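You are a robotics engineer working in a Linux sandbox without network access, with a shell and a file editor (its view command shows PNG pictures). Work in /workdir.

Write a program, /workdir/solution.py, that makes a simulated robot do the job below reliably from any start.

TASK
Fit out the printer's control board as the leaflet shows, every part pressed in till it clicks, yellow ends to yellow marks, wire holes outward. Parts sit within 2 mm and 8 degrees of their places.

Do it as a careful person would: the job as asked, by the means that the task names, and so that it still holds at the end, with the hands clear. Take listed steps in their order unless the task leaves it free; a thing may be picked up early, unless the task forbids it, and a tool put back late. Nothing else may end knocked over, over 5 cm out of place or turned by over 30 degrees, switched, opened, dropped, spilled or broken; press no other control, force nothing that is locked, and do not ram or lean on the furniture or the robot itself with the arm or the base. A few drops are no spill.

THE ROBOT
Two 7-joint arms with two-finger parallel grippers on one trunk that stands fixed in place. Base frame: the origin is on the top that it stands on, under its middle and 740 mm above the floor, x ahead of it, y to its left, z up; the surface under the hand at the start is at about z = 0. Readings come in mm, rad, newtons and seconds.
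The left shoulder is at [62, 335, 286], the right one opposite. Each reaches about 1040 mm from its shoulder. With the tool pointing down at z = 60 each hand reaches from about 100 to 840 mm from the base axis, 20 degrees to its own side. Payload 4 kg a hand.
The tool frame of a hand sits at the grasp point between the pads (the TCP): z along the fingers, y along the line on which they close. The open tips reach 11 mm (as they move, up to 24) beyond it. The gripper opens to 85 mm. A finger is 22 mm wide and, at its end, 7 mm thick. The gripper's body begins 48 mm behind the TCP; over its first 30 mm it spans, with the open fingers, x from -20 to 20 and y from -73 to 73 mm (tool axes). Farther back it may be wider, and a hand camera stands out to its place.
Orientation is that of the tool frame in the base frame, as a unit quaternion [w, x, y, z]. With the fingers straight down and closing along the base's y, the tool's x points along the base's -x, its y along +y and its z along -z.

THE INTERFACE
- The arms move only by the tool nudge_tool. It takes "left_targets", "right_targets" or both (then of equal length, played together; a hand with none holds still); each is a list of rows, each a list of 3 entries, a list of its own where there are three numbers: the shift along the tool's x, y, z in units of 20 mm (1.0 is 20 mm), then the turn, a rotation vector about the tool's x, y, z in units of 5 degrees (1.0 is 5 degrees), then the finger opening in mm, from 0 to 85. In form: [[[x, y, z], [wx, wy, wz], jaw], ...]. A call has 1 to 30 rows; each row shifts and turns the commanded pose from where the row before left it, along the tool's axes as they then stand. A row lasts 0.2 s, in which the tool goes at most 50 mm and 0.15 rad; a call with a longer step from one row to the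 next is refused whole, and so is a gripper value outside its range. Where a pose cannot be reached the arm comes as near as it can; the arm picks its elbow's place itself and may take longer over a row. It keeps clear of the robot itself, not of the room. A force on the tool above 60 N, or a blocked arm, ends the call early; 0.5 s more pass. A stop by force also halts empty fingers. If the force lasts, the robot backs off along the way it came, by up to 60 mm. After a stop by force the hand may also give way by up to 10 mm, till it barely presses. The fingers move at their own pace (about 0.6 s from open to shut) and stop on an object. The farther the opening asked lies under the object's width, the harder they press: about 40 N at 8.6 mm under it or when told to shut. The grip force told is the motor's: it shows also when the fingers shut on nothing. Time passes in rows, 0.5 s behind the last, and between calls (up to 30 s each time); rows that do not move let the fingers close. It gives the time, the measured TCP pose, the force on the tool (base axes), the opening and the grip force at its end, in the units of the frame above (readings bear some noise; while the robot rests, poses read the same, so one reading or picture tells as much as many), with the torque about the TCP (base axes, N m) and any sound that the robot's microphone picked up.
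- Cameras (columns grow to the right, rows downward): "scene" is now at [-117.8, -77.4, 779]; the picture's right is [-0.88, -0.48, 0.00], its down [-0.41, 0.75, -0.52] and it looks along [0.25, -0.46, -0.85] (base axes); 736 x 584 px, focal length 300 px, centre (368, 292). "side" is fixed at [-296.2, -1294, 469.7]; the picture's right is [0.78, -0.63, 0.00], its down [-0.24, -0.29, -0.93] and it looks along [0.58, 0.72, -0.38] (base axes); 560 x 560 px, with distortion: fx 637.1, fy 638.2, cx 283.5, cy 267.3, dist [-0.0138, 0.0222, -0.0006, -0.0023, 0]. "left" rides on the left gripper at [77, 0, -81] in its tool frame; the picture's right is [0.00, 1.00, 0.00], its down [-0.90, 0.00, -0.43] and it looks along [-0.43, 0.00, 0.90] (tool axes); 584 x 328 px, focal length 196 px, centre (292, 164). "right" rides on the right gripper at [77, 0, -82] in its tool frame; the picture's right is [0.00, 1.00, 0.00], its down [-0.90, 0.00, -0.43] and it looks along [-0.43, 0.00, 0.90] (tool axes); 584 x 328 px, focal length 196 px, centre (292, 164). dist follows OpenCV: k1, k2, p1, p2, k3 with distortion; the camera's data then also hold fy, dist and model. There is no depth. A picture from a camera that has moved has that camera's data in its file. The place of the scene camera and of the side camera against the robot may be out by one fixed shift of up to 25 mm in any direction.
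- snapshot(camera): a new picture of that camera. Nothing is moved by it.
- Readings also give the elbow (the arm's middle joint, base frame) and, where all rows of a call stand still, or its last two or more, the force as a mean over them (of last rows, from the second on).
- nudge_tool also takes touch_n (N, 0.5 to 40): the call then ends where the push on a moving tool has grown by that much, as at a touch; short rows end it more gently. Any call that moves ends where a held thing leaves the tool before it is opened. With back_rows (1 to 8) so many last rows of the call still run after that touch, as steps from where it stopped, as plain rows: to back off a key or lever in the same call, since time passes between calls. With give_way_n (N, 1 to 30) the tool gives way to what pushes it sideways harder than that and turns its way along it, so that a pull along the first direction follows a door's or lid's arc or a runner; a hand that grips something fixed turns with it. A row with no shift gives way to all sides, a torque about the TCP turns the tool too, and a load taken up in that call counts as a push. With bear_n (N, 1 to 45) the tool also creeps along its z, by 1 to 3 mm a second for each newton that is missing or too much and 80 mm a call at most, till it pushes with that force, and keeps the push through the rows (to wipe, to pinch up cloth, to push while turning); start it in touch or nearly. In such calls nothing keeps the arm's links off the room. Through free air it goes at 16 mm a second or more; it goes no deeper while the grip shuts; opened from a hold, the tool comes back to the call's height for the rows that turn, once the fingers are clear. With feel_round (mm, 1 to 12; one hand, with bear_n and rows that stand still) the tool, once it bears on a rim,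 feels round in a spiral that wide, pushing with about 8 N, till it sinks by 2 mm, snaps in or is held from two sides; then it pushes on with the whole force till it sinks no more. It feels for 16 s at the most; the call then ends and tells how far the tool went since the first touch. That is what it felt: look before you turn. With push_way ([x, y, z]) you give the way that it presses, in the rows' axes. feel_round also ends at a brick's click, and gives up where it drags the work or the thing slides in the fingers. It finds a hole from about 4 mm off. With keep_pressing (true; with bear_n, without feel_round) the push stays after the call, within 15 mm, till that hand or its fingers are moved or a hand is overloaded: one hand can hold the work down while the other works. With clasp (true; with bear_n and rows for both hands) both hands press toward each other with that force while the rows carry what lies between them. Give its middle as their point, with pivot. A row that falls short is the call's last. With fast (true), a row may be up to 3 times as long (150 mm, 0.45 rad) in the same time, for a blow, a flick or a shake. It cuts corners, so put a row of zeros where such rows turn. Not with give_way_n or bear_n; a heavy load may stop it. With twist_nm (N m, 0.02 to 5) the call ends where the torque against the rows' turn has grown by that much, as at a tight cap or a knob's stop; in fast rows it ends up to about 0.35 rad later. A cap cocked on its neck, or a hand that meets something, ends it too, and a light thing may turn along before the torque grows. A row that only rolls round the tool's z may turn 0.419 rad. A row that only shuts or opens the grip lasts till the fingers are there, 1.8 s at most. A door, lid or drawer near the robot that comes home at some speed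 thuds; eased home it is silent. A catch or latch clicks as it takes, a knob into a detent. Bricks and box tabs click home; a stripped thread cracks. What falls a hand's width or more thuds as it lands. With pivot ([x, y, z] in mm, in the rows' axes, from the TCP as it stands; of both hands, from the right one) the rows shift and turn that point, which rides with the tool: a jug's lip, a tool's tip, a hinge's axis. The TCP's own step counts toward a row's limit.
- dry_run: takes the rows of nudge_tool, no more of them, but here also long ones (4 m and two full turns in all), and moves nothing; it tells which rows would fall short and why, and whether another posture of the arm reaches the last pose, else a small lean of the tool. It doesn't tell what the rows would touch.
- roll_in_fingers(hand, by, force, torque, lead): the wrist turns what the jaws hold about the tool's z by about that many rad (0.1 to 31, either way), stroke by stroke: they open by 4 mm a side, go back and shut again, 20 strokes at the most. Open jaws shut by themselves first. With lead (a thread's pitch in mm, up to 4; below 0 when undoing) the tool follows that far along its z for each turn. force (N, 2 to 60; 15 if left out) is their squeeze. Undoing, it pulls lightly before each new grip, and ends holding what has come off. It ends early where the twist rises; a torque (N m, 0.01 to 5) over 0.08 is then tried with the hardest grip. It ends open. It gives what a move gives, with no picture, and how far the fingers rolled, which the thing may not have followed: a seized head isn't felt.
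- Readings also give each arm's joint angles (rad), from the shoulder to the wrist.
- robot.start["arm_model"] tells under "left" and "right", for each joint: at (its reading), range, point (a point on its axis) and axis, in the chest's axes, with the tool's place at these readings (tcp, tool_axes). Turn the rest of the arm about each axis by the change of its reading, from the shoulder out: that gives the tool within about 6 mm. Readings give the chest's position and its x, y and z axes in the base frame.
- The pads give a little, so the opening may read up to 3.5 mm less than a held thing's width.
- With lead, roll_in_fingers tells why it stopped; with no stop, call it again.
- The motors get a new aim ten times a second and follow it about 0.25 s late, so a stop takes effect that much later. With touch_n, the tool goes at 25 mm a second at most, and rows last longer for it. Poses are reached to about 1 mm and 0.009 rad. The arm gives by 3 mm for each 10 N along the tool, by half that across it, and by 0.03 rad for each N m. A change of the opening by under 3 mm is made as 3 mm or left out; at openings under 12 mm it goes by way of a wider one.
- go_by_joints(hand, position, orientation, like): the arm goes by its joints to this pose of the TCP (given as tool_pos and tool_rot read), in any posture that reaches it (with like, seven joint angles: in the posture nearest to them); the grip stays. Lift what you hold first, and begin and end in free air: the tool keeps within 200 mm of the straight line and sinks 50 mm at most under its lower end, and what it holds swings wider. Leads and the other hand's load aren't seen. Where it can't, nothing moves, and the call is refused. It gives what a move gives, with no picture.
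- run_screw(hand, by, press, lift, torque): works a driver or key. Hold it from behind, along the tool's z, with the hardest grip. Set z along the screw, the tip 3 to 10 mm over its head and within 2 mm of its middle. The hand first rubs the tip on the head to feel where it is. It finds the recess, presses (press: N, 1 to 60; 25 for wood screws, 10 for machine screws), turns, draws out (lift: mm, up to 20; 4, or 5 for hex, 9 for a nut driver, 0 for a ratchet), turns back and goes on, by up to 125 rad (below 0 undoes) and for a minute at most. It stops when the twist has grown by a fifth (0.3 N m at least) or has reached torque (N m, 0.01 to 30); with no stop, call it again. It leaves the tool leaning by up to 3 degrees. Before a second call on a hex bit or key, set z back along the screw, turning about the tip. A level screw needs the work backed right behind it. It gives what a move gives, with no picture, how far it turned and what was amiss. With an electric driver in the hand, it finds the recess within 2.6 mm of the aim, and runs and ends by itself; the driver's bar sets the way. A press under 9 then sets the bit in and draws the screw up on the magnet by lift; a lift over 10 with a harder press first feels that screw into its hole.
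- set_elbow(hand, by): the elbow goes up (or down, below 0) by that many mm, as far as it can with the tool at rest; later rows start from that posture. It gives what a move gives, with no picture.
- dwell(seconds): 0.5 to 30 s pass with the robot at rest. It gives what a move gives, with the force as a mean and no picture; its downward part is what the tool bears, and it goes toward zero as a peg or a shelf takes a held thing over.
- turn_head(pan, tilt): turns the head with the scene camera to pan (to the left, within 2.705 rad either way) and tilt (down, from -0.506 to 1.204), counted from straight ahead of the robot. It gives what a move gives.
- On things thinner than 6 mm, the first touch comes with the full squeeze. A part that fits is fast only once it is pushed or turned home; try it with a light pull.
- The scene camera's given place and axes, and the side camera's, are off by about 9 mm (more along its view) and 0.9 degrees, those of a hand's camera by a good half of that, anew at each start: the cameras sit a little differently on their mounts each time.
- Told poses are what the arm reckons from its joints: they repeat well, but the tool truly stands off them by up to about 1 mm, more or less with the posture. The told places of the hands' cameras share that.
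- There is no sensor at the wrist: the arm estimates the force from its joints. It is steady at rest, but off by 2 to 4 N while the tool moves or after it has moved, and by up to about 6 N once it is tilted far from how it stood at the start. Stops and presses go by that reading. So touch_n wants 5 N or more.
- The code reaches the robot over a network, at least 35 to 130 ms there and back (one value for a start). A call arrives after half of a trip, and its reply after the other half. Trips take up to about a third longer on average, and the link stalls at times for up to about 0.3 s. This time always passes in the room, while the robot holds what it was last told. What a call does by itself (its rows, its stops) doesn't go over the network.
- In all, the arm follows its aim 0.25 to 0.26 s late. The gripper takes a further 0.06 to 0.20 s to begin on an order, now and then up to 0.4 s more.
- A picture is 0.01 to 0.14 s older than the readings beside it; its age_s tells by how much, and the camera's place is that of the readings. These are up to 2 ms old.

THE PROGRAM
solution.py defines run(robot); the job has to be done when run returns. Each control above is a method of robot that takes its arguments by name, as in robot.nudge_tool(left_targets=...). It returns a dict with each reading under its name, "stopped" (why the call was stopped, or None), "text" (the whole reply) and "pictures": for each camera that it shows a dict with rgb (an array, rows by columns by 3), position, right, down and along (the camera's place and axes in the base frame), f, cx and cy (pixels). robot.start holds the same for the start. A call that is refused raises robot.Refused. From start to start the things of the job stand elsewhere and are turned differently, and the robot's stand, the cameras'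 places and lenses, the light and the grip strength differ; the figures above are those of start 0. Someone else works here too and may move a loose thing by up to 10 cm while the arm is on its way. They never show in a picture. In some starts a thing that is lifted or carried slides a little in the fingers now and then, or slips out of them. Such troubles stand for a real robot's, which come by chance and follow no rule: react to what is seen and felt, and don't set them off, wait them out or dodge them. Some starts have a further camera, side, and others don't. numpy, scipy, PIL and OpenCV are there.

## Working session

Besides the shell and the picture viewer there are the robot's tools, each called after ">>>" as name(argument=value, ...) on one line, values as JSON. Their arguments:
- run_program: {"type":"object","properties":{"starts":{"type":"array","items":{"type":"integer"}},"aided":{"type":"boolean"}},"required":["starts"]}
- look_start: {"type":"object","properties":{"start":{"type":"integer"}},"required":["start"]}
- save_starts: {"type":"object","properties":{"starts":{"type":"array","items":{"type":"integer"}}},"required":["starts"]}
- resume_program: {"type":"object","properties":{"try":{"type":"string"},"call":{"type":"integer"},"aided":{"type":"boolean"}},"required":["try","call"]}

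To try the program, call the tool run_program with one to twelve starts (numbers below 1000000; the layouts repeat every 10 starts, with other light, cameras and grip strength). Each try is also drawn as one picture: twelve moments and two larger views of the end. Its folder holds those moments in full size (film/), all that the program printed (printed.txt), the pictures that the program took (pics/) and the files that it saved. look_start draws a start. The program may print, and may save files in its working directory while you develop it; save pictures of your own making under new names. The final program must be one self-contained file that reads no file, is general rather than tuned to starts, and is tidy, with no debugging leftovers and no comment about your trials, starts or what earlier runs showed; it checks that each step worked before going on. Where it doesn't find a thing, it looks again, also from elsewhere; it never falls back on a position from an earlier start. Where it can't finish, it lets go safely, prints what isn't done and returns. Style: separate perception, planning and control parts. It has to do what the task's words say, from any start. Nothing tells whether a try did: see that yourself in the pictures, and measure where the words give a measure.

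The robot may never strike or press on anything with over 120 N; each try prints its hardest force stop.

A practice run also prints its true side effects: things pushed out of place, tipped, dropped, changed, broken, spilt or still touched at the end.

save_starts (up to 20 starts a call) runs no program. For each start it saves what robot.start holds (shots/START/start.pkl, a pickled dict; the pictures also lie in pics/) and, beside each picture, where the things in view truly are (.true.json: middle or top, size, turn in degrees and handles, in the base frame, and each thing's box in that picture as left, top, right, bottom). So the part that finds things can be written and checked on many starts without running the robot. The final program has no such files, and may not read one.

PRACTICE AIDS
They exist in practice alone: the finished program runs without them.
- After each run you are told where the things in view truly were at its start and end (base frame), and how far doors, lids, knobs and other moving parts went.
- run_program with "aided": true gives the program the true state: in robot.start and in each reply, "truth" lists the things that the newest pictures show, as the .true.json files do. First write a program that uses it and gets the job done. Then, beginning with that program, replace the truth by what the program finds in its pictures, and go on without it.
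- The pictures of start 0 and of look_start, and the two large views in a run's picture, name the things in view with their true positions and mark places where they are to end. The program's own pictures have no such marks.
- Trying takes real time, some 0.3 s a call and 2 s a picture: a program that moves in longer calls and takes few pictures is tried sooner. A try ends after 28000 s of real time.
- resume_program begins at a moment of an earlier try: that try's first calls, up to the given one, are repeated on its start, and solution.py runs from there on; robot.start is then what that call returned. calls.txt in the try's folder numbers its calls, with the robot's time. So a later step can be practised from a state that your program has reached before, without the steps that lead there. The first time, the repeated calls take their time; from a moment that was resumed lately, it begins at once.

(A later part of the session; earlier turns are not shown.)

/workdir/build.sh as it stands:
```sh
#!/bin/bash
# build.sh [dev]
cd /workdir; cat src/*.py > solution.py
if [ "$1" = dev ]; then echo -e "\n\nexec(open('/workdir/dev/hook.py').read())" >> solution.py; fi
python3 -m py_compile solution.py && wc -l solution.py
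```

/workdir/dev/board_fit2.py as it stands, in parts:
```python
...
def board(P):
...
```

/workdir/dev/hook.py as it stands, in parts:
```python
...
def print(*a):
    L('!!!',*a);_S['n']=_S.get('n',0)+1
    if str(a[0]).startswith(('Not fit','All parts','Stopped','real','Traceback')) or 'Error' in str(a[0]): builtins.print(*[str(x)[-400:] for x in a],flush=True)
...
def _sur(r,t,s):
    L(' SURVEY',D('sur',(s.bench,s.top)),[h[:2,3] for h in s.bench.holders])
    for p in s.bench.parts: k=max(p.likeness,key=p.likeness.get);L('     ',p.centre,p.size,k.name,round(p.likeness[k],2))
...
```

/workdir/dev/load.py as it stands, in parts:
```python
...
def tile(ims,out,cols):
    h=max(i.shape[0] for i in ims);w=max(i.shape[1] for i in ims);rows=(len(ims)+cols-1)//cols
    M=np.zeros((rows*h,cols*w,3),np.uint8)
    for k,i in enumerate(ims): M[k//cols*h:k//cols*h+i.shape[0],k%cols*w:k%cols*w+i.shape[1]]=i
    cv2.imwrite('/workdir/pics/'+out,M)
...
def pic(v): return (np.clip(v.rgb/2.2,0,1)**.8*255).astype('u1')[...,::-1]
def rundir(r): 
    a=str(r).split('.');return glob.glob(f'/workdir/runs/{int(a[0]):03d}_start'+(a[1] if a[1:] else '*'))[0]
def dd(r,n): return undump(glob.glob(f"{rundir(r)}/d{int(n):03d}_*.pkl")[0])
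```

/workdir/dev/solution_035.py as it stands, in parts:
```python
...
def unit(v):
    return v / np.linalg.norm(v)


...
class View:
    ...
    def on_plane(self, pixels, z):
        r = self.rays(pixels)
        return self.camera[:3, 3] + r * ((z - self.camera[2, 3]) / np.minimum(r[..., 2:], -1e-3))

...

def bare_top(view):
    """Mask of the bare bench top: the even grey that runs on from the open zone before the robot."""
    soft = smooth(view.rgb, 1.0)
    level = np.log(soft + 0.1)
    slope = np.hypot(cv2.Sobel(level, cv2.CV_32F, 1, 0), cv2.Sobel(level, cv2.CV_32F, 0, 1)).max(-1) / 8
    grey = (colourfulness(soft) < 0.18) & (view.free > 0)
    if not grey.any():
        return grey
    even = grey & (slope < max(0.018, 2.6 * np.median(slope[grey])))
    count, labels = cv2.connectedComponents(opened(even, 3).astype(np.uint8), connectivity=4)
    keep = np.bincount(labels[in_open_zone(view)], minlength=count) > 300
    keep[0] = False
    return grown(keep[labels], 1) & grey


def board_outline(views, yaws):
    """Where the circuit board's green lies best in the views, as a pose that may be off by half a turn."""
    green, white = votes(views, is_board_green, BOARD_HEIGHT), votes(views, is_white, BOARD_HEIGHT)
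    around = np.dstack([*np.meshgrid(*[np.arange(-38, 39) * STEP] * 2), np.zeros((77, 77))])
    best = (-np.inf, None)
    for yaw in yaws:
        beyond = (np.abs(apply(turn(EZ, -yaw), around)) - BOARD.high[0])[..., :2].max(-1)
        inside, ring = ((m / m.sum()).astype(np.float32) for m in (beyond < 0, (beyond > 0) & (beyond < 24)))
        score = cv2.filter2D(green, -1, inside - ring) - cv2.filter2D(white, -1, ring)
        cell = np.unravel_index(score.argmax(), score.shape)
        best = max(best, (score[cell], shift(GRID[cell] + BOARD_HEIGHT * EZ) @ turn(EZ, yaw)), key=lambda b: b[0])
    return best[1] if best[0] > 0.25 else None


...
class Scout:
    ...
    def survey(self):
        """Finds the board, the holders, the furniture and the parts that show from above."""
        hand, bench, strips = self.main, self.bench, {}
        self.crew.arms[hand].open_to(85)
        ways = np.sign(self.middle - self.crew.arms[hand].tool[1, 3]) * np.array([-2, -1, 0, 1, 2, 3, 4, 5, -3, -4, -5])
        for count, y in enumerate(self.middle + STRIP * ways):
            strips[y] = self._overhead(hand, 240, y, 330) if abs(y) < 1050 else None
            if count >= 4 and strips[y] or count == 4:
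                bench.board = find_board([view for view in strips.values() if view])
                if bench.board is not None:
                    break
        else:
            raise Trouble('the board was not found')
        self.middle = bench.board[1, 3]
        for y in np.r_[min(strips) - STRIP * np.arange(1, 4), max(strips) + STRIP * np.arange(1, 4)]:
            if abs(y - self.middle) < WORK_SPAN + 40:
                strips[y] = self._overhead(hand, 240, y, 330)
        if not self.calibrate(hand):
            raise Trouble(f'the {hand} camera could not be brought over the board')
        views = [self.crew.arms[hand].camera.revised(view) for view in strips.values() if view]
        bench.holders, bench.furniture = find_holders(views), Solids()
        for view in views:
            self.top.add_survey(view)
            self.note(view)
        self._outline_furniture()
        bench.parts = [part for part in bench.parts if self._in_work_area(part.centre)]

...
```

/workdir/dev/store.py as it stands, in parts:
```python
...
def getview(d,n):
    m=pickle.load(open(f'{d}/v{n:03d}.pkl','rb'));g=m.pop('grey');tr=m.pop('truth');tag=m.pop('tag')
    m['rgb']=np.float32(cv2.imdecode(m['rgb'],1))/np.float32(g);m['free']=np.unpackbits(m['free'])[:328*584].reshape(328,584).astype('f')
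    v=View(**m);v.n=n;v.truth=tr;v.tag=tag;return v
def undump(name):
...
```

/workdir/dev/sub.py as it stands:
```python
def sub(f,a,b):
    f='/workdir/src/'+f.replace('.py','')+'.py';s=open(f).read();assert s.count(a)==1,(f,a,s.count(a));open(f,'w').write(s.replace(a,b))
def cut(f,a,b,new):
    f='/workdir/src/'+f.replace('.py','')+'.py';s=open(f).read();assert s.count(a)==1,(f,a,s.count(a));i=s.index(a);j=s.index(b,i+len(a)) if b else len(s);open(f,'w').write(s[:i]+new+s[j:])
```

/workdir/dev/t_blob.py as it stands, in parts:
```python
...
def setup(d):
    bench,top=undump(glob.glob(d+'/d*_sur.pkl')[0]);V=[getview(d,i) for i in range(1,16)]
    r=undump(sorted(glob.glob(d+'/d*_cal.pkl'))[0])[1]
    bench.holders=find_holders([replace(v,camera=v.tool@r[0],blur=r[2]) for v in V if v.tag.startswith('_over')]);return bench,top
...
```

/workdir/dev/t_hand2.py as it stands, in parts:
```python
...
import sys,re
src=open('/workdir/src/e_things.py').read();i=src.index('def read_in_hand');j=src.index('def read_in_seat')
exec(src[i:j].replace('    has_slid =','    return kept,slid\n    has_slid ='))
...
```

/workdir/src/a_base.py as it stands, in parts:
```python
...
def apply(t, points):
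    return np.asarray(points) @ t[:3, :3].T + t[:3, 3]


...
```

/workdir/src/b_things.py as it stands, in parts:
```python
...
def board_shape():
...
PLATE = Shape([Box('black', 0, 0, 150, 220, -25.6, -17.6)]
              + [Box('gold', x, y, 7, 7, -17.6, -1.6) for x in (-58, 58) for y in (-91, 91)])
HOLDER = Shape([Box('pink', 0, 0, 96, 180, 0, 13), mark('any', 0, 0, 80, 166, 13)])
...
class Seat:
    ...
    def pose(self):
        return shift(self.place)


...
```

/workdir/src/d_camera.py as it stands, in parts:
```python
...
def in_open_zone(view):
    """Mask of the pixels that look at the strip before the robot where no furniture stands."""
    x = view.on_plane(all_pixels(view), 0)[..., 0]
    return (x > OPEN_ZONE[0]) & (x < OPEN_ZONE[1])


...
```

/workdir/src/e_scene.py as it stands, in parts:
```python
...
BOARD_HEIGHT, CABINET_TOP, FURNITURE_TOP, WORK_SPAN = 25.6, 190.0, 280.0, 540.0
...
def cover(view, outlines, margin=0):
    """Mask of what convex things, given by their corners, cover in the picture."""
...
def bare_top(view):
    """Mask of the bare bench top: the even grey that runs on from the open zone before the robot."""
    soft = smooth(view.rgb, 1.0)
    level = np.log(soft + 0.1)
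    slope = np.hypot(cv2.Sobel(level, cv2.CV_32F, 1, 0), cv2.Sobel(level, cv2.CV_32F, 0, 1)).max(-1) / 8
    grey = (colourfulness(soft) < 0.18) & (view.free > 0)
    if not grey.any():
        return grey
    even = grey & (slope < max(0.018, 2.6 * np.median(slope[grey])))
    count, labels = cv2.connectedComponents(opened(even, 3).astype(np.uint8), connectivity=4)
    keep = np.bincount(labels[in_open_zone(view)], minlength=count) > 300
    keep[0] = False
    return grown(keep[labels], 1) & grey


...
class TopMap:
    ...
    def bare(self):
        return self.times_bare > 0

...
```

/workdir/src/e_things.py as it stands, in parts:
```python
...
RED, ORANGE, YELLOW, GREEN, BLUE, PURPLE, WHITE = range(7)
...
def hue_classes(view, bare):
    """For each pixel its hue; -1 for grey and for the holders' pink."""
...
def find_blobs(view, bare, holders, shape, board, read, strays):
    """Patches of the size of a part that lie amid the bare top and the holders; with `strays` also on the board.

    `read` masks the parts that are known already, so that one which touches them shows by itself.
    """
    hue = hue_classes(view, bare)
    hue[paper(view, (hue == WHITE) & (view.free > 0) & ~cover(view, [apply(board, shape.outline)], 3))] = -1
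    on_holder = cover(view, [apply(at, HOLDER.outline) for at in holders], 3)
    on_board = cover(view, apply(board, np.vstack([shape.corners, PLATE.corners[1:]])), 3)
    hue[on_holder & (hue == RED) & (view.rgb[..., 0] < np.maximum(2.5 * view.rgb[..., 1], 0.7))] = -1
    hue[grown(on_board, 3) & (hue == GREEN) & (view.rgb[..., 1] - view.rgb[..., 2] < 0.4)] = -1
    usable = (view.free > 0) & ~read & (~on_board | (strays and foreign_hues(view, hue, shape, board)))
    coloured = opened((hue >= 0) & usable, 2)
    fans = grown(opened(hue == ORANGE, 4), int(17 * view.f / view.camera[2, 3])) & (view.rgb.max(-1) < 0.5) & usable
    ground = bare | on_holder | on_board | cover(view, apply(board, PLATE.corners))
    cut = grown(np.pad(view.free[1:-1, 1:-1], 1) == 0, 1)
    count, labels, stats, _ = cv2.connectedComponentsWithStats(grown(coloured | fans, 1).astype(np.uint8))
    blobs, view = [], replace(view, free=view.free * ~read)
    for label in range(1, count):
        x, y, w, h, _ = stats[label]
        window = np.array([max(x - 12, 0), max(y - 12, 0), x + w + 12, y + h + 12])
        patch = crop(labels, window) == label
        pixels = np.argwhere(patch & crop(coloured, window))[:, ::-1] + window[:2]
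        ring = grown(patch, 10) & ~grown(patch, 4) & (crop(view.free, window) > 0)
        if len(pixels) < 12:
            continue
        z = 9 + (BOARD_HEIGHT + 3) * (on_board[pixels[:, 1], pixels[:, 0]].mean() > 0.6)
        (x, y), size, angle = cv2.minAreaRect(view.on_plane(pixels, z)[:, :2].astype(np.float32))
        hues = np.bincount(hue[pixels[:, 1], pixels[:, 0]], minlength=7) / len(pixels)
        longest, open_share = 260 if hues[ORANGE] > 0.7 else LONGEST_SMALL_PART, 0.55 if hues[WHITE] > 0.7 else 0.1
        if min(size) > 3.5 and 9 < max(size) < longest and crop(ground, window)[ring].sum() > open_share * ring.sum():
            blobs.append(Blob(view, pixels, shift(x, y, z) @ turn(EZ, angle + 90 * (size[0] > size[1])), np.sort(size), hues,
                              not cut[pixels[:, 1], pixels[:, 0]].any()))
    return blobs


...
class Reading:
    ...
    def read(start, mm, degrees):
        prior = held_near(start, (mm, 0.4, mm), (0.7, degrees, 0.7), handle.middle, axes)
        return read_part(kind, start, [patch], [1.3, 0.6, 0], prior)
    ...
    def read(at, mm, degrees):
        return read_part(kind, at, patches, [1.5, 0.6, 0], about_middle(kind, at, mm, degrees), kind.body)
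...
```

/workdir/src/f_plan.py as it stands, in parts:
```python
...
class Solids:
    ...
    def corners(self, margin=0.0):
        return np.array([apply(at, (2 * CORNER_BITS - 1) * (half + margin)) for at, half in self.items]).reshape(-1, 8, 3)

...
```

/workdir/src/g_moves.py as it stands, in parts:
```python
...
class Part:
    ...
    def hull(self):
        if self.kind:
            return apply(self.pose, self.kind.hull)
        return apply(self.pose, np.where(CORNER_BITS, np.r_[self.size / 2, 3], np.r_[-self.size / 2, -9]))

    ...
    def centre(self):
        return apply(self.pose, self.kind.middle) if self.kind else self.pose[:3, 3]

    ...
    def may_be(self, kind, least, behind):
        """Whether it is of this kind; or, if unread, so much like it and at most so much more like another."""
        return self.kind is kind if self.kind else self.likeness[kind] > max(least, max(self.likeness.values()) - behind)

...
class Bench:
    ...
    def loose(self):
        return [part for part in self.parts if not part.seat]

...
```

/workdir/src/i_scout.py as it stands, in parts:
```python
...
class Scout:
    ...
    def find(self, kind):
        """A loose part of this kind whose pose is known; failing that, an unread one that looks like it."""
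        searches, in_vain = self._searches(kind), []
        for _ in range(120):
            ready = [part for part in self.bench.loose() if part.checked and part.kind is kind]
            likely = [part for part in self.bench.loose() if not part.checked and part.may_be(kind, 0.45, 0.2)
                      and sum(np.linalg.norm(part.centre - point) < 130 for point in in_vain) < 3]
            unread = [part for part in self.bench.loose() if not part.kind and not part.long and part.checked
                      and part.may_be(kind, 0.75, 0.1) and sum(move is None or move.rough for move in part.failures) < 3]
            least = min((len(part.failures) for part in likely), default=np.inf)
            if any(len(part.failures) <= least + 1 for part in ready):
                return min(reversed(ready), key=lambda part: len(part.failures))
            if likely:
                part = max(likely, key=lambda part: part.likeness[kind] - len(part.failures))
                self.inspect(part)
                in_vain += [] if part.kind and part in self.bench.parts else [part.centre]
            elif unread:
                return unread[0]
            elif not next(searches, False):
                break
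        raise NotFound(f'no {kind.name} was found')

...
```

```bash
cd /workdir; grep -n "class Part" -A100 src/*.py | cut -d- -f3- | sed -n 1,125p; cat > dev/t_pink.py <<'E'
from load import *
d=rundir('36.98');bench,top=dd('36.98',3)
ims=[]
for n in range(13,24):
    v=getview(d,n);bare=bare_top(v);hue=hue_classes(v,bare)
    B=find_blobs(v,bare,bench.holders,bench.board_shape(),bench.board,np.zeros(bare.shape,bool),False)
    print(n,[(b.pose[:3,3],b.size,b.hues,b.whole) for b in B if np.linalg.norm(b.pose[:2,3]-(238,35))<80])
    im=pic(v).copy();im[hue==WHITE]=(255,0,0);im[bare]=im[bare]//2+np.uint8((0,60,0))
    for b in B: im[b.pixels[:,1],b.pixels[:,0]]=(0,255,255)
    cv2.putText(im,str(n),(4,16),0,0.55,(0,255,255),2);ims.append(im)
tile(ims,'m.png',3)
E
dev/py dev/t_pink.py
```

```text
src/g_moves.py:13:class Part:
    """A part on the bench. Till it is read from near by it has no kind: it is the blob seen from `distance`.

    It is `checked` once it has been looked at for its own sake where it is now, and `sure` if that left no doubt.
    """
    pose: np.ndarray = None
    size: np.ndarray = None
    likeness: dict = None
    distance: float = np.inf
    kind: Kind = None
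    seat: Seat = None
    checked: bool = False
    sure: bool = False
    failures: list = field(default_factory=list)

    def take(self, blob):
        self.pose, self.size, self.kind, self.distance = blob.pose, blob.size, None, blob.distance
        self.likeness = {kind: blob.likeness(kind) for kind in KINDS}
        return self

    def forget(self):
        """Keeps only that something lies here."""
        if self.kind:
            (x, y), size, angle = cv2.minAreaRect(self.hull[:, :2].astype(np.float32))
            z = 9 if self.centre[2] < BOARD_HEIGHT else self.centre[2]
            self.pose, self.size = shift(x, y, z) @ turn(EZ, angle + 90 * (size[0] > size[1])), np.sort(size)
            self.likeness = {kind: float(kind is self.kind) for kind in KINDS}
        self.kind, self.seat, self.distance, self.checked, self.sure = None, None, np.inf, False, False

    @property
    def name(self):
        return self.kind.name if self.kind else 'unread part'

    @property
    def hull(self):
        if self.kind:
            return apply(self.pose, self.kind.hull)
        return apply(self.pose, np.where(CORNER_BITS, np.r_[self.size / 2, 3], np.r_[-self.size / 2, -9]))

    @property
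    def bulk(self):
        """Points spread through the part's body; of an unread part through its lowest layer."""
        low, high = self.kind.body.outline[[0, -1]] if self.kind else (np.r_[-self.size / 2.5, -9], np.r_[self.size / 2.5, -3])
        return apply(self.pose, low + (high - low) * np.array(list(itertools.product(np.arange(0.1, 1, 0.2), repeat=3))))

    @property
    def centre(self):
        return apply(self.pose, self.kind.middle) if self.kind else self.pose[:3, 3]

    @property
    def long(self):
        return self.kind is BRIDGE if self.kind else self.size[1] > LONGEST_SMALL_PART

    def may_be(self, kind, least, behind):
        """Whether it is of this kind; or, if unread, so much like it and at most so much more like another."""
        return self.kind is kind if self.kind else self.likeness[kind] > max(least, max(self.likeness.values()) - behind)

    def fills_place_of(self, other):
        """Whether another entry can only be this part once more."""
        if self.long and other.long:
            return np.linalg.norm(self.centre - other.centre) < 90
        return not other.long and self.solids().clearance(np.r_[other.centre, 0] - [(0, 0, 0, 0), (0, 0, 5, 0)]).min() < 0

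    def solids(self):
        if self.kind is None:
            half = self.size / 2 + 3
            return Solids.block((*-half, -9), (*half, 31 if self.long else 15), self.pose)
        if self.seat or self.long:
            return Solids.of(self.kind.body, self.pose)
        return Solids.block(self.kind.shape.outline[0] - 0.7, self.kind.shape.outline[-1] + 0.7, self.pose)


@dataclass
class Bench:
    """All that is known of the bench: tall furniture, the board, the holders, the parts and bare spots."""
    furniture: Solids
    board: np.ndarray = None
    holders: list = field(default_factory=list)
    parts: list = field(default_factory=list)
    spots: np.ndarray = None

    def loose(self):
        return [part for part in self.parts if not part.seat]

    def seated(self):
        return [part for part in self.parts if part.seat]

    def is_filled(self, seat):
        return any(part.seat is seat for part in self.parts)

    def clutter(self, without=None):
        groups = [part.solids() for part in self.parts if part is not without] + [Solids.of(HOLDER, at) for at in self.holders]
        if self.board is not None:
            groups += [Solids.of(PLATE, self.board), Solids.of(BOARD, self.board)]
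        return Solids(item for solids in groups for item in solids.items)

    def board_shape(self, without=None):
        return board_with(tuple(part.seat for part in self.seated() if part is not without))

    def backdrops(self, kind):
        """Grounds to show a held part against, as (points, what to keep off): the pink holders for a pale part, else bare top."""
13 []
14 [(array([265.46,  25.15,   9.  ]), array([ 9.69, 23.69]), array([0., 0., 0., 0., 0., 0., 1.]), True)]
15 [(array([225.87,  58.32,   9.  ]), array([18.43, 22.79]), array([0., 0., 0., 0., 0., 0., 1.]), True)]
16 [(array([219.26,  39.5 ,   9.  ]), array([17.54, 22.49]), array([0., 0., 0., 0., 0., 0., 1.]), True)]
17 [(array([235.44,  26.14,   9.  ]), array([18.4 , 29.66]), array([0., 0., 0., 0., 0., 0., 1.]), True)]
18 []
19 []
20 [(array([265.13,  39.04,   9.  ]), array([10.56, 24.34]), array([0., 0., 0., 0., 0., 0., 1.]), True)]
21 [(array([214.69,  50.56,   9.  ]), array([17.7 , 23.34]), array([0., 0., 0., 0., 0., 0., 1.]), True)]
22 [(array([210.65,  26.29,   9.  ]), array([20.4, 24.4]), array([0., 0., 0., 0., 0., 0., 1.]), True)]
23 [(array([229.64,  60.06,   9.  ]), array([19.92, 24.26]), array([0., 0., 0., 0., 0., 0., 1.]), True)]
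```

View /workdir/pics/m.png

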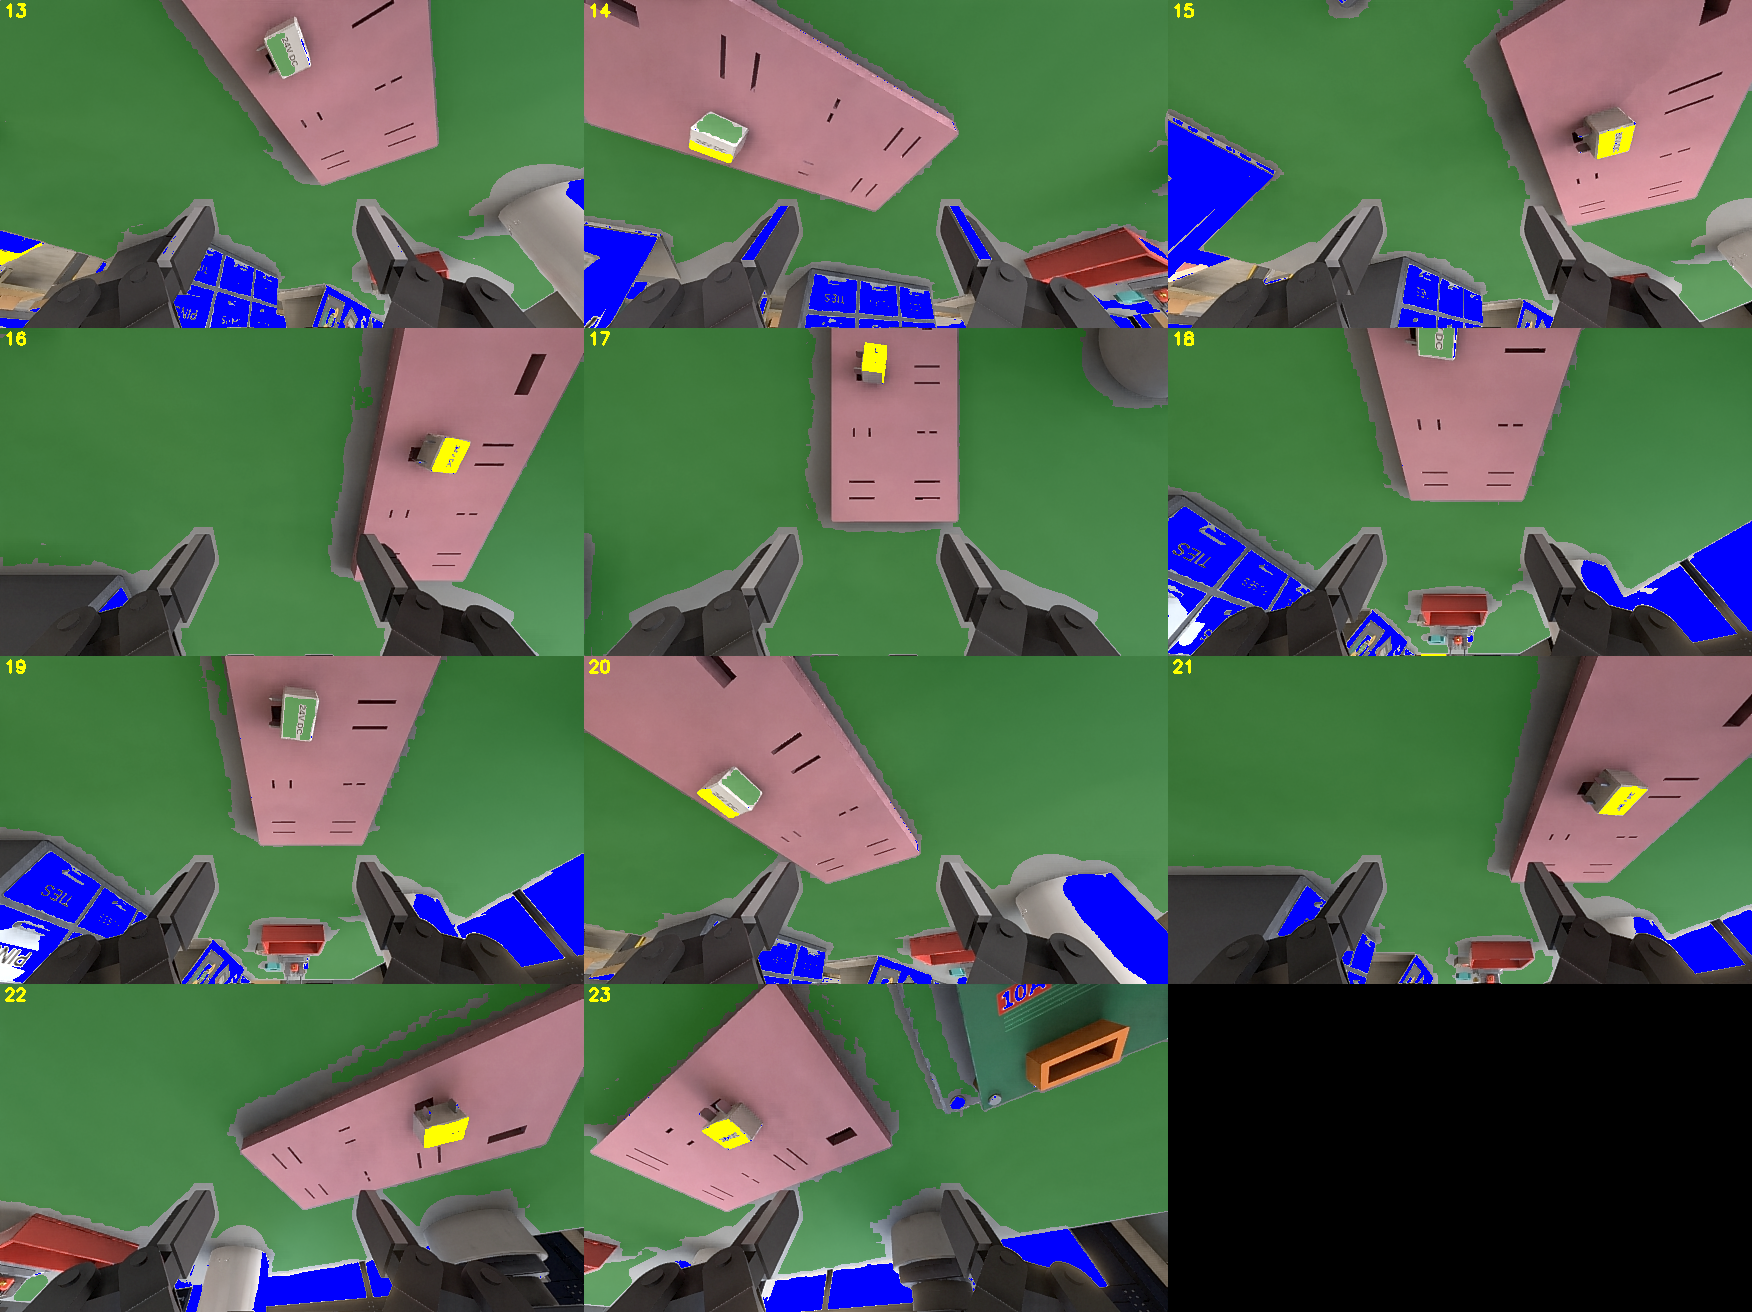

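```bash
cd /workdir; grep -n "def holder_round" -B1 -A22 src/g_moves.py; grep -n "\.bulk\|\.hull\b" src/g_*.py src/f_plan.py; grep -n "class ShiftPlanner" -A75 src/g_moves.py
```

```text
119-
120:    def holder_round(self, part):
121-        """The holder in whose slots a part sticks, if any."""
122-        points = np.c_[part.hull, np.zeros(len(part.hull))]
123-        return next((at for at in self.holders if part.kind and Solids.of(HOLDER, at).clearance(points).min() < -2.5), None)
124-
125-    def beside_board(self, point, distance):
126-        return bool(Solids.of(PLATE, self.board).clearance(np.r_[point[:2], 2, 0], 999)[()] < distance)
127-
128-    def scenery(self, part):
129-        """What has to be drawn behind a part that lies on the board or close to it."""
130-        return [(PLATE, self.board), (self.board_shape(part), self.board)] * self.beside_board(part.centre, 100 if part.long else 30)
131-
132-
133-@dataclass
134-class Move:
135-    """One pick and place: the part goes from `start` to `end`, into the seat if one is given."""
136-    hand: str
137-    grasp: Grasp
138-    start: np.ndarray
139-    end: np.ndarray
140-    cost: float
141-    seat: Seat = None
142-    opening: float = PICK_OPENING
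src/g_moves.py:36:            (x, y), size, angle = cv2.minAreaRect(self.hull[:, :2].astype(np.float32))
src/g_moves.py:49:            return apply(self.pose, self.kind.hull)
src/g_moves.py:122:        points = np.c_[part.hull, np.zeros(len(part.hull))]
src/g_moves.py:162:    points = np.vstack([part.hull, part.solids().corners().reshape(-1, 3)]) if part.long else part.hull
src/g_moves.py:297:        part, rated, bulk = self.part, [], self.part.bulk
src/g_moves.py:301:            extent = (part.hull - middle) @ yaw[:3, 1]
src/g_moves.py:324:        rest = shift(-part.centre[0], -part.centre[1], -part.hull[:, 2].min()) @ part.pose
288:class ShiftPlanner(Planner):
289-    """Finds a rough hold on a small part that offers no clean grasp, or is hard to read, and an open spot to take it to."""
290-
291-    HOLDS = np.array(list(itertools.product(range(-70, 71, 10), (-12, 0, 12), (-10, -5, 0, 5, 10), (1.5, 4, 8))))
292-    TOOLS = np.array([tool_pointing(0, lean) @ turn(EX, roll) @ shift(across, 0, deep) for lean, roll, across, deep in HOLDS])
293-    COSTS = (HOLDS[:, 0] / 50) ** 2 + np.abs(HOLDS[:, 1]) / 8 + np.abs(HOLDS[:, 2]) / 20
294-
295-    def _holds(self, opening, least):
296-        """Rated (cost, hand, grasp) with the fingers round the part, closing in any level direction."""
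297-        part, rated, bulk = self.part, [], self.part.bulk
298-        middle = bulk.mean(0)
299-        near = self.clutter.near(middle, 120)
300-        for yaw in YAWS:
301-            extent = (part.hull - middle) @ yaw[:3, 1]
302-            width = np.ptp(extent)
303-            tools = shift(middle) @ yaw @ shift(0, extent.min() + width / 2, 0) @ self.TOOLS @ shift(0, 0, -tip_reach(0.7 * width))
304-            tips = np.vstack([finger_balls(0.7 * width), finger_balls(width + 2 * opening)])
305-            tools[:, 2, 3] += np.maximum(0.8 - placed(tips, tools)[..., 2].min(1), 0)
306-            between = (bulk - tools[:, None, :3, 3]) @ tools[:, :3, :3]
307-            covered = ((np.abs(between[..., 0]) < PAD_WIDTH / 2) & (between[..., 2] < tip_reach(0.7 * width))).mean(1)
308-            costs = np.where(covered > 0.13, self.COSTS + width / 10 + 4 * (1 - covered) ** 2, np.inf)
309-            keep = np.flatnonzero(np.isfinite(costs))
310-            if len(keep):
311-                balls = np.concatenate([placed(finger_balls(gap), tools[keep]) for gap in (width + 2 * opening, 0.85 * width)]
312-                                       + [placed(finger_balls(width + 2 * opening), hover_over(tools[keep]) @ shift(0, 0, 20))], 1)
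313-                costs[keep] += margin_cost(near.clearance(balls, 4).min(1))
314-            for hand in HANDS:
315-                total = costs.copy()
316-                total[np.isfinite(costs)] += self.strain(hand, tools[np.isfinite(costs)], width + 2 * opening, least)
317-                found = [Grasp(Handle(1, (0, 0, 0), (0, width, 0)), inverse(part.pose) @ tools[i], total[i])
318-                         for i in np.argsort(total)[:16:3] if np.isfinite(total[i])]
319-                rated += [(self._own_cost(hand, grasp), hand, grasp) for grasp in found]
320-        return sorted(rated, key=lambda hold: hold[0])
321-
322-    def next_move(self):
323-        part, best = self.part, None
324-        rest = shift(-part.centre[0], -part.centre[1], -part.hull[:, 2].min()) @ part.pose
325-        for opening, least in ((PICK_OPENING, 7), (NARROW_OPENING, 7), (NARROW_OPENING, 1)):
326-            for cost, hand, grasp in self._holds(opening, least):
327-                if best and cost > best.cost - 1.5:
328-                    break
329-                cost += self.effort(hand, part.pose @ grasp.tool)
330-                if np.isinf(cost):
331-                    continue
332-                lifted = shift(0, 0, max(0, 1 - placed(finger_balls(0.7 * grasp.handle.width), rest @ grasp.tool)[:, 2].min())) @ rest
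333-                poses, costs = self._places(hand, grasp, lifted, np.array([(*apply(inverse(part.pose), part.centre), 18)]))
334-                for i in np.argsort(costs)[:6]:
335-                    total = cost + costs[i] + self.effort(hand, poses[i] @ grasp.tool)
336-                    if total < (best.cost if best else np.inf):
337-                        best = Move(hand, grasp, part.pose, poses[i], total, None, opening, True)
338-            if best:
339-                break
340-        return best
341-
342-
343-class MovePlanner(Planner):
344-    """Finds the next move of a part that has been read: into its seat, or to a spot where it can be taken better."""
345-
346-    def __init__(self, bench, motions, hand_costs, part, seat):
347-        super().__init__(bench, motions, hand_costs, part)
348-        self.seat, self.goals = seat, [bench.board @ seat.pose @ turn(EZ, a) for a in (0, 180)[:1 + self.kind.reversible]]
349-        self.fitted = Solids(item for other in bench.seated() for item in other.solids().items)
350-
351-    def _rate(self, hand, found, at, opening):
352-        tools = np.array([at @ grasp.tool for grasp in found]).reshape(-1, 4, 4)
353-        widths = np.array([grasp.handle.width for grasp in found])
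354-        costs = np.zeros(len(found))
355-        for width in set(widths):
356-            costs[widths == width] = self.strain(hand, tools[widths == width], width + 2 * opening)
357-        return costs
358-
359-    def _options(self, found, ends, hand, count):
360-        """A hand's best few (cost, grasp) that fit at all the ends (pose, opening)."""
361-        costs = np.array([self._own_cost(hand, grasp) for grasp in found]) + sum(self._rate(hand, found, *end) for end in ends)
362-        best = []
363-        for i in np.argsort(costs):
```

```bash
cd /workdir; cat > /tmp/p.py <<'E'
exec(open('/workdir/dev/sub.py').read())
sub('e_scene','''    keep = np.bincount(labels[in_open_zone(view)], minlength=count) > 300
''','''    bright = np.bincount(labels.ravel(), soft.min(-1).ravel() - 1.3, count) > 0
    keep = np.bincount(labels[in_open_zone(view)], minlength=count) > np.where(bright, 4000, 300)
''')
sub('e_scene','''    """Mask of the bare bench top: the even grey that runs on from the open zone before the robot."""''',
'''    """Mask of the bare bench top: the even grey that runs on from the open zone before the robot.

    A bright area has to be larger than a white part's face.
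    """''')
sub('e_things','''    on_board = cover(view, apply(board, np.vstack([shape.corners, PLATE.corners[1:]])), 3)
''','''    on_board = cover(view, apply(board, np.vstack([shape.corners, PLATE.corners[1:]])), 3)
    holder_tops = cover(view, [apply(at, HOLDER.corners[0, 1::2]) for at in holders])
''')
sub('e_things','''        z = 9 + (BOARD_HEIGHT + 3) * (on_board[pixels[:, 1], pixels[:, 0]].mean() > 0.6)
''','''        z = 9 + (BOARD_HEIGHT + 3 if on_board[pixels[:, 1], pixels[:, 0]].mean() > 0.6 else
                 HOLDER.high[0, 2] if holder_tops[pixels[:, 1], pixels[:, 0]].mean() > 0.8 else 0)
''')
sub('g_moves','''            z = 9 if self.centre[2] < BOARD_HEIGHT else self.centre[2]
''','''            z = 9 + np.clip(self.hull[:, 2].min(), 0, HOLDER.high[0, 2]) if self.centre[2] < BOARD_HEIGHT else self.centre[2]
''')
sub('i_scout','''        for _ in range(120):
            ready = [part for part in self.bench.loose() if part.checked and part.kind is kind]
            likely = [part for part in self.bench.loose() if not part.checked and part.may_be(kind, 0.45, 0.2)
                      and sum(np.linalg.norm(part.centre - point) < 130 for point in in_vain) < 3]
''','''
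        def worth_a_look(part):
            return not part.checked and sum(np.linalg.norm(part.centre - point) < 130 for point in in_vain) < 3
        for _ in range(120):
            ready = [part for part in self.bench.loose() if part.kind is kind and not worth_a_look(part)]
            likely = [part for part in self.bench.loose() if part.may_be(kind, 0.45, 0.2) and worth_a_look(part)]
''')
E
python3 /tmp/p.py; python3 -c "
import itertools,numpy as np
print(np.array(list(itertools.product((0, 1), repeat=3)))[1::2])"; dev/py dev/t_pink.py; grep -n "BOARD_HEIGHT" src/*.py | cut -c1-200
```

```text
[[0 0 1]
 [0 1 1]
 [1 0 1]
 [1 1 1]]
13 [(array([235.72,  35.92,  22.  ]), array([17.36, 21.87]), array([0., 0., 0., 0., 0., 0., 1.]), True)]
14 [(array([235.61,  33.48,  22.  ]), array([21.92, 34.63]), array([0., 0., 0., 0., 0., 0., 1.]), True)]
15 [(array([232.18,  42.58,  22.  ]), array([15.9 , 19.66]), array([0., 0., 0., 0., 0., 0., 1.]), True)]
16 [(array([230.14,  36.16,  22.  ]), array([15.73, 20.17]), array([0., 0., 0., 0., 0., 0., 1.]), True)]
17 [(array([235.37,  34.81,  22.  ]), array([16.84, 27.14]), array([0., 0., 0., 0., 0., 0., 1.]), True)]
18 [(array([236.54,  40.43,  22.  ]), array([11.3 , 16.33]), array([0., 0., 0., 0., 0., 0., 1.]), False)]
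19 [(array([234.81,  37.17,  22.  ]), array([16.47, 20.5 ]), array([0., 0., 0., 0., 0., 0., 1.]), True)]
20 [(array([235.91,  36.86,  22.  ]), array([22.09, 33.82]), array([0., 0., 0., 0., 0., 0., 1.]), True)]
21 [(array([228.77,  39.74,  22.  ]), array([15.31, 20.19]), array([0., 0., 0., 0., 0., 0., 1.]), True)]
22 [(array([227.39,  32.5 ,  22.  ]), array([17.64, 21.1 ]), array([0., 0., 0., 0., 0., 0., 1.]), True)]
23 [(array([233.14,  43.07,  22.  ]), array([17.22, 20.97]), array([0., 0., 0., 0., 0., 0., 1.]), True)]
src/e_scene.py:10:BOARD_HEIGHT, CABINET_TOP, FURNITURE_TOP, WORK_SPAN = 25.6, 190.0, 280.0, 540.0
src/e_scene.py:83:    green, white = votes(views, is_board_green, BOARD_HEIGHT), votes(views, is_white, BOARD_HEIGHT)
src/e_scene.py:91:        best = max(best, (score[cell], shift(GRID[cell] + BOARD_HEIGHT * EZ) @ turn(EZ, yaw)), key=lambda b: b[0])
src/e_scene.py:120:    level = shift(*board[:2, 3], BOARD_HEIGHT) @ turn(EZ, np.degrees(untwist(board)[5]))
src/e_things.py:103:        z = 9 + (BOARD_HEIGHT + 3 if on_board[pixels[:, 1], pixels[:, 0]].mean() > 0.6 else
src/g_moves.py:37:            z = 9 + np.clip(self.hull[:, 2].min(), 0, HOLDER.high[0, 2]) if self.centre[2] < BOARD_HEIGHT else self.centre[2]
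src/i_scout.py:133:        self._enter([blob for blob in blobs if blob.pose[2, 3] < BOARD_HEIGHT], view)
src/i_scout.py:168:        elif part.centre[2] > BOARD_HEIGHT or len(self._blobs_of(part, seen)) < 2:
src/i_scout.py:196:        levels = [0.0] + [HOLDER.high[0, 2], BOARD_HEIGHT + PLATE.high[0, 2], BOARD_HEIGHT] * leaning
src/i_scout.py:314:            target = apply(self.bench.board, (x, y, 8 - BOARD_HEIGHT))
```

View /workdir/pics/m.png

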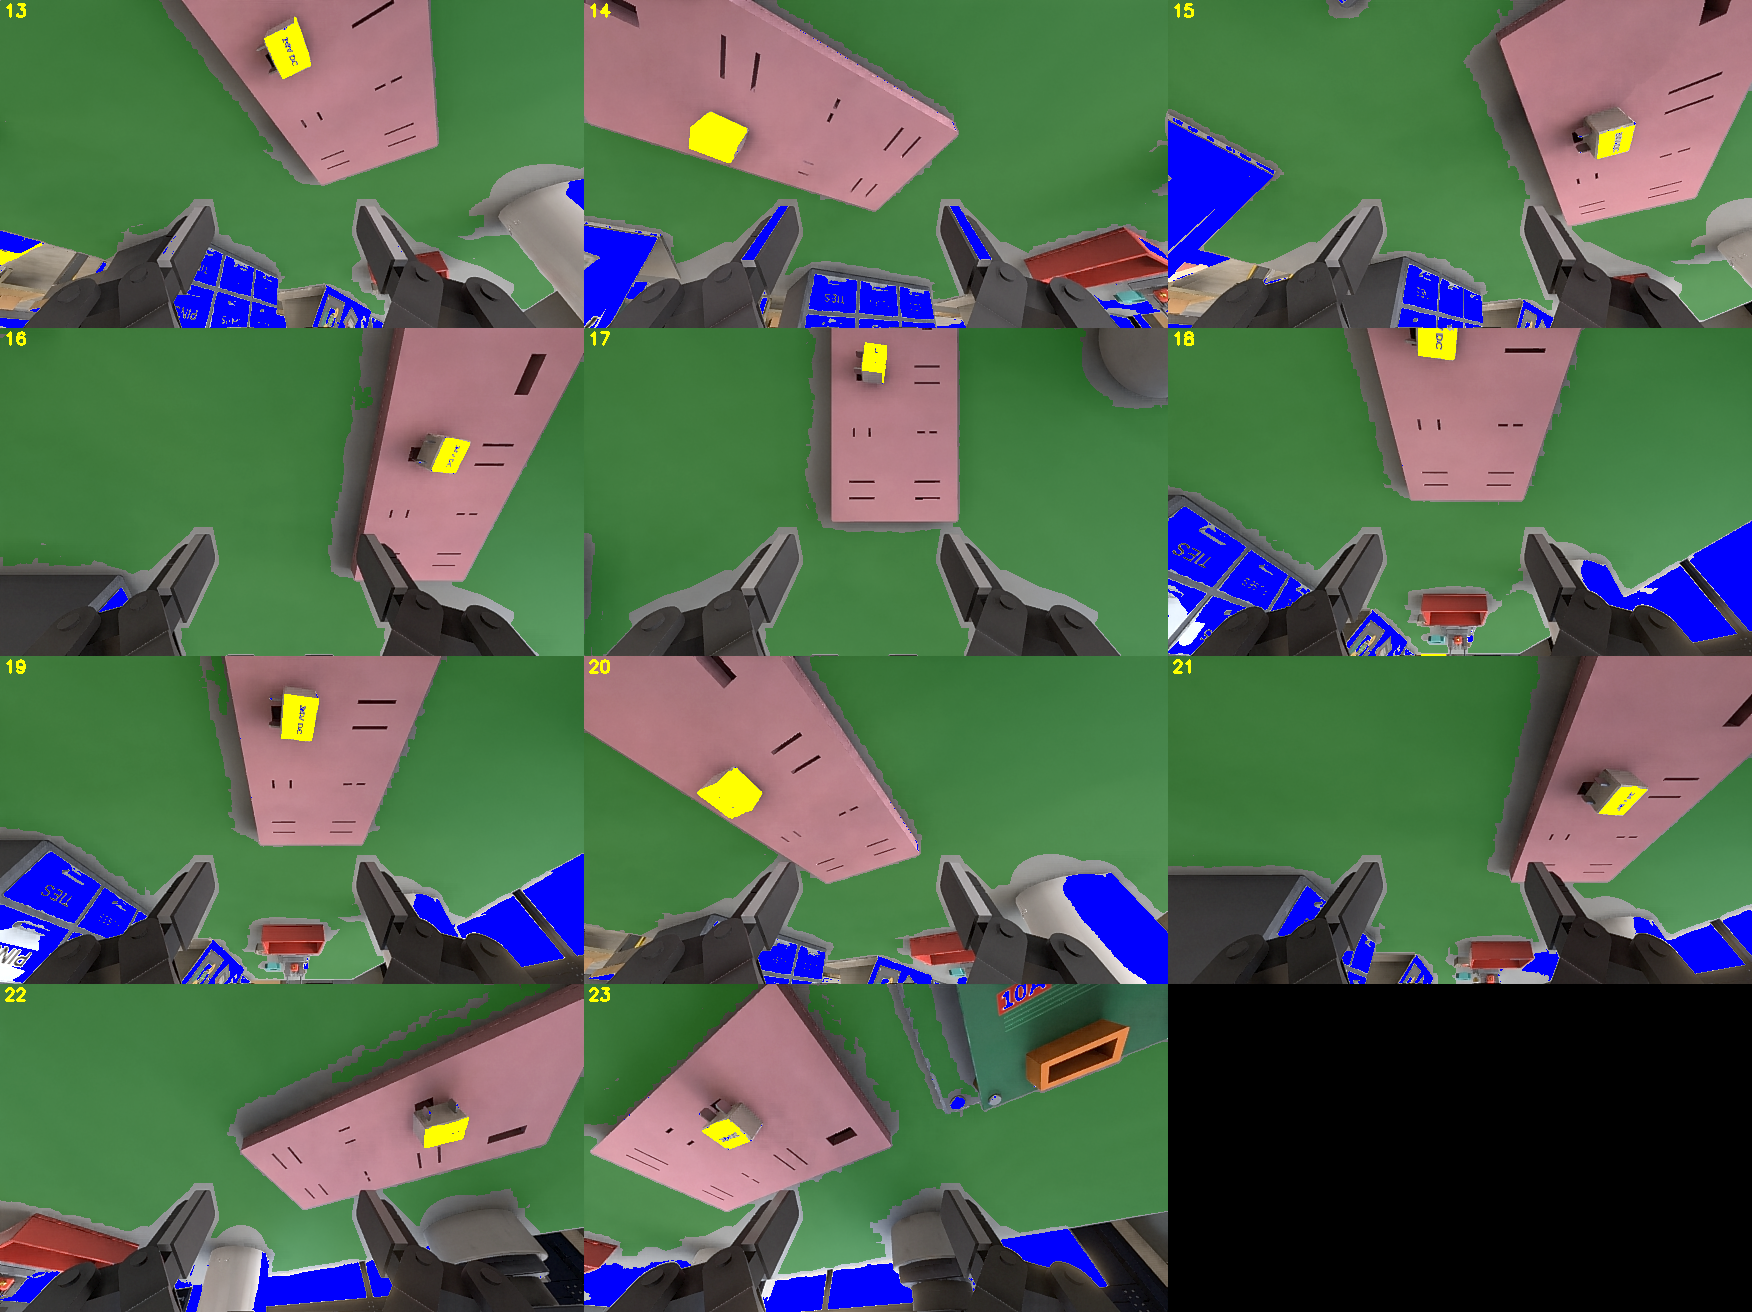

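```bash
cd /workdir; nproc; cat > dev/t_bare.py <<'E'
from load import *
import multiprocessing as mp,inspect as I
src=open('/workdir/dev/solution_035.py').read()
a=src.index('def bare_top');b=src.index('def board_outline');exec(src[a:b].replace('def bare_top','def old_top'))
def one(d):
    out=[];sur=glob.glob(d+'/d*_sur.pkl')
    if not sur: return out
    bench,_=undump(sur[0])
    for f in sorted(glob.glob(d+'/v*.pkl')):
        v=getview(d,int(f[-7:-4]))
        if not v.tag.startswith(('_overhead','_views')): continue
        o,n=old_top(v),bare_top(v);lost=o&~n
        if not lost.any(): out.append(None);continue
        T=np.array([t['centre'] for t in v.truth] or [[0,0,0]]).reshape(-1,3)
        def bl(b): return [x for x in find_blobs(v,b,bench.holders,bench.board_shape(),bench.board,np.zeros(b.shape,bool),False) if -65<x.pose[0,3]<560 and abs(x.pose[1,3]-bench.board[1,3])<580 and unit(v.camera[:3,3]-x.pose[:3,3])[2]>.5]
        def false(B): return [x.pose[:2,3].round() for x in B if np.linalg.norm(T[:,:2]-x.pose[:2,3],axis=1).min()>30 and x.size[1]<75]
        Bo,Bn=bl(o),bl(n)
        out.append((d[-2:],v.n,v.tag[:16],int(lost.sum()),np.median(v.on_plane(np.argwhere(lost)[:,::-1],0),0)[:2].round(),len(Bo),len(Bn),false(Bo),false(Bn)))
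    return out
with mp.Pool(8) as P: R=sum(P.map(one,sorted(glob.glob('/workdir/runs/034_*'))),[])
C=[r for r in R if r];print(len(R),len(C))
print('survey views changed',[(r[0],r[1],r[3],r[4].tolist()) for r in C if r[2].startswith('_overhead')])
for r in C:
    if r[5]!=r[6] or len(r[7])!=len(r[8]): print(r)
E
timeout 550 dev/py dev/t_bare.py | cut -c1-1500
```

```text
2
1056 146
survey views changed []
('65', 92, '_views<_any_view', 2114, array([ 311., -403.]), 1, 2, [], [])
('66', 120, '_views<_any_view', 438, array([ 275., -474.]), 2, 1, [], [])
```

```bash
cd /workdir; ./build.sh dev
```

```text
3521 solution.py
```

>>> resume_program(try="035_start98", call=699, aided=true)

```text
start 98: the program ran to its end; ended at 1604 s after 94 calls; force stops 0; side effects: none; picture: runs/037_start98/film.png
truly, at the start (base frame, mm): stepper driver middle [355.0, -41.0, 7.0], turned 164.0 degrees; stepper driver middle [134.0, -71.0, 7.0], turned 16.0 degrees; stepper driver middle [207.0, -310.0, 11.0], turned -170.0 degrees; stepper driver middle [117.0, -147.0, 11.0], turned -22.0 degrees; extruder driver middle [112.0, -222.0, 7.0], turned -85.0 degrees; blade fuse middle [380.0, -485.0, 3.0], turned 90.0 degrees; blade fuse middle [303.0, -69.0, 11.0], turned 176.0 degrees; blade fuse middle [350.0, -167.0, 3.0], turned 79.0 degrees; wide terminal block middle [405.0, -190.0, 7.0], turned -110.0 degrees; wide terminal block middle [396.0, -340.0, 7.0], turned -104.0 degrees; narrow terminal block middle [129.0, -265.0, 6.0], turned -10.0 degrees; narrow terminal block middle [141.0, -385.0, 6.0], turned -74.0 degrees; plug-in relay middle [131.0, 171.0, 8.0], turned 29.0 degrees; radio module middle [337.0, -287.0, 8.0], turned 90.0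 degrees; fan bridge middle [307.0, -430.0, 20.0], turned -85.0 degrees; thing middle [525.0, -620.0, 83.0], turned 90.0 degrees
truly, at the end (base frame, mm): stepper driver middle [281.0, -150.0, 40.0], turned -91.0 degrees; stepper driver middle [281.0, -180.0, 40.0], turned -90.0 degrees; stepper driver middle [281.0, -210.0, 40.0], turned -91.0 degrees; stepper driver middle [281.0, -120.0, 40.0], turned -90.0 degrees; extruder driver middle [281.0, -240.0, 40.0], turned -90.0 degrees; blade fuse middle [241.0, -102.0, 38.0], turned 90.0 degrees; blade fuse middle [241.0, -126.0, 38.0], turned 90.0 degrees; wide terminal block middle [405.0, -190.0, 7.0], turned -110.0 degrees; wide terminal block middle [396.0, -340.0, 7.0], turned -104.0 degrees; narrow terminal block middle [129.0, -265.0, 6.0], turned -10.0 degrees; narrow terminal block middle [141.0, -385.0, 6.0], turned -74.0 degrees; plug-in relay middle [239.0, -210.0, 39.0], turned 89.0 degrees; radio module middle [337.0, -287.0, 8.0], turned 90.0 degrees; fan bridge middle [307.0, -430.0, 20.0], turned -85.0 degrees; new fan middle [205.0, 600.0, 8.0], turned -82.0 degrees; fan guard middle [205.0, 880.0, 5.0], turned -90.0 degrees
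Not fitted: RADIO (radio module), FAN (narrow terminal block), HOT END (narrow terminal block), BED (wide terminal block), POWER (wide terminal block), FANS (fan bridge)
real 0 troubles 123s cpu 48s sim 1604s views 22 calls 93 mem 421
```

```bash
cd /workdir; cp dev/extra_base.py dev/extra.py; ./build.sh dev
```

```text
3521 solution.py
```

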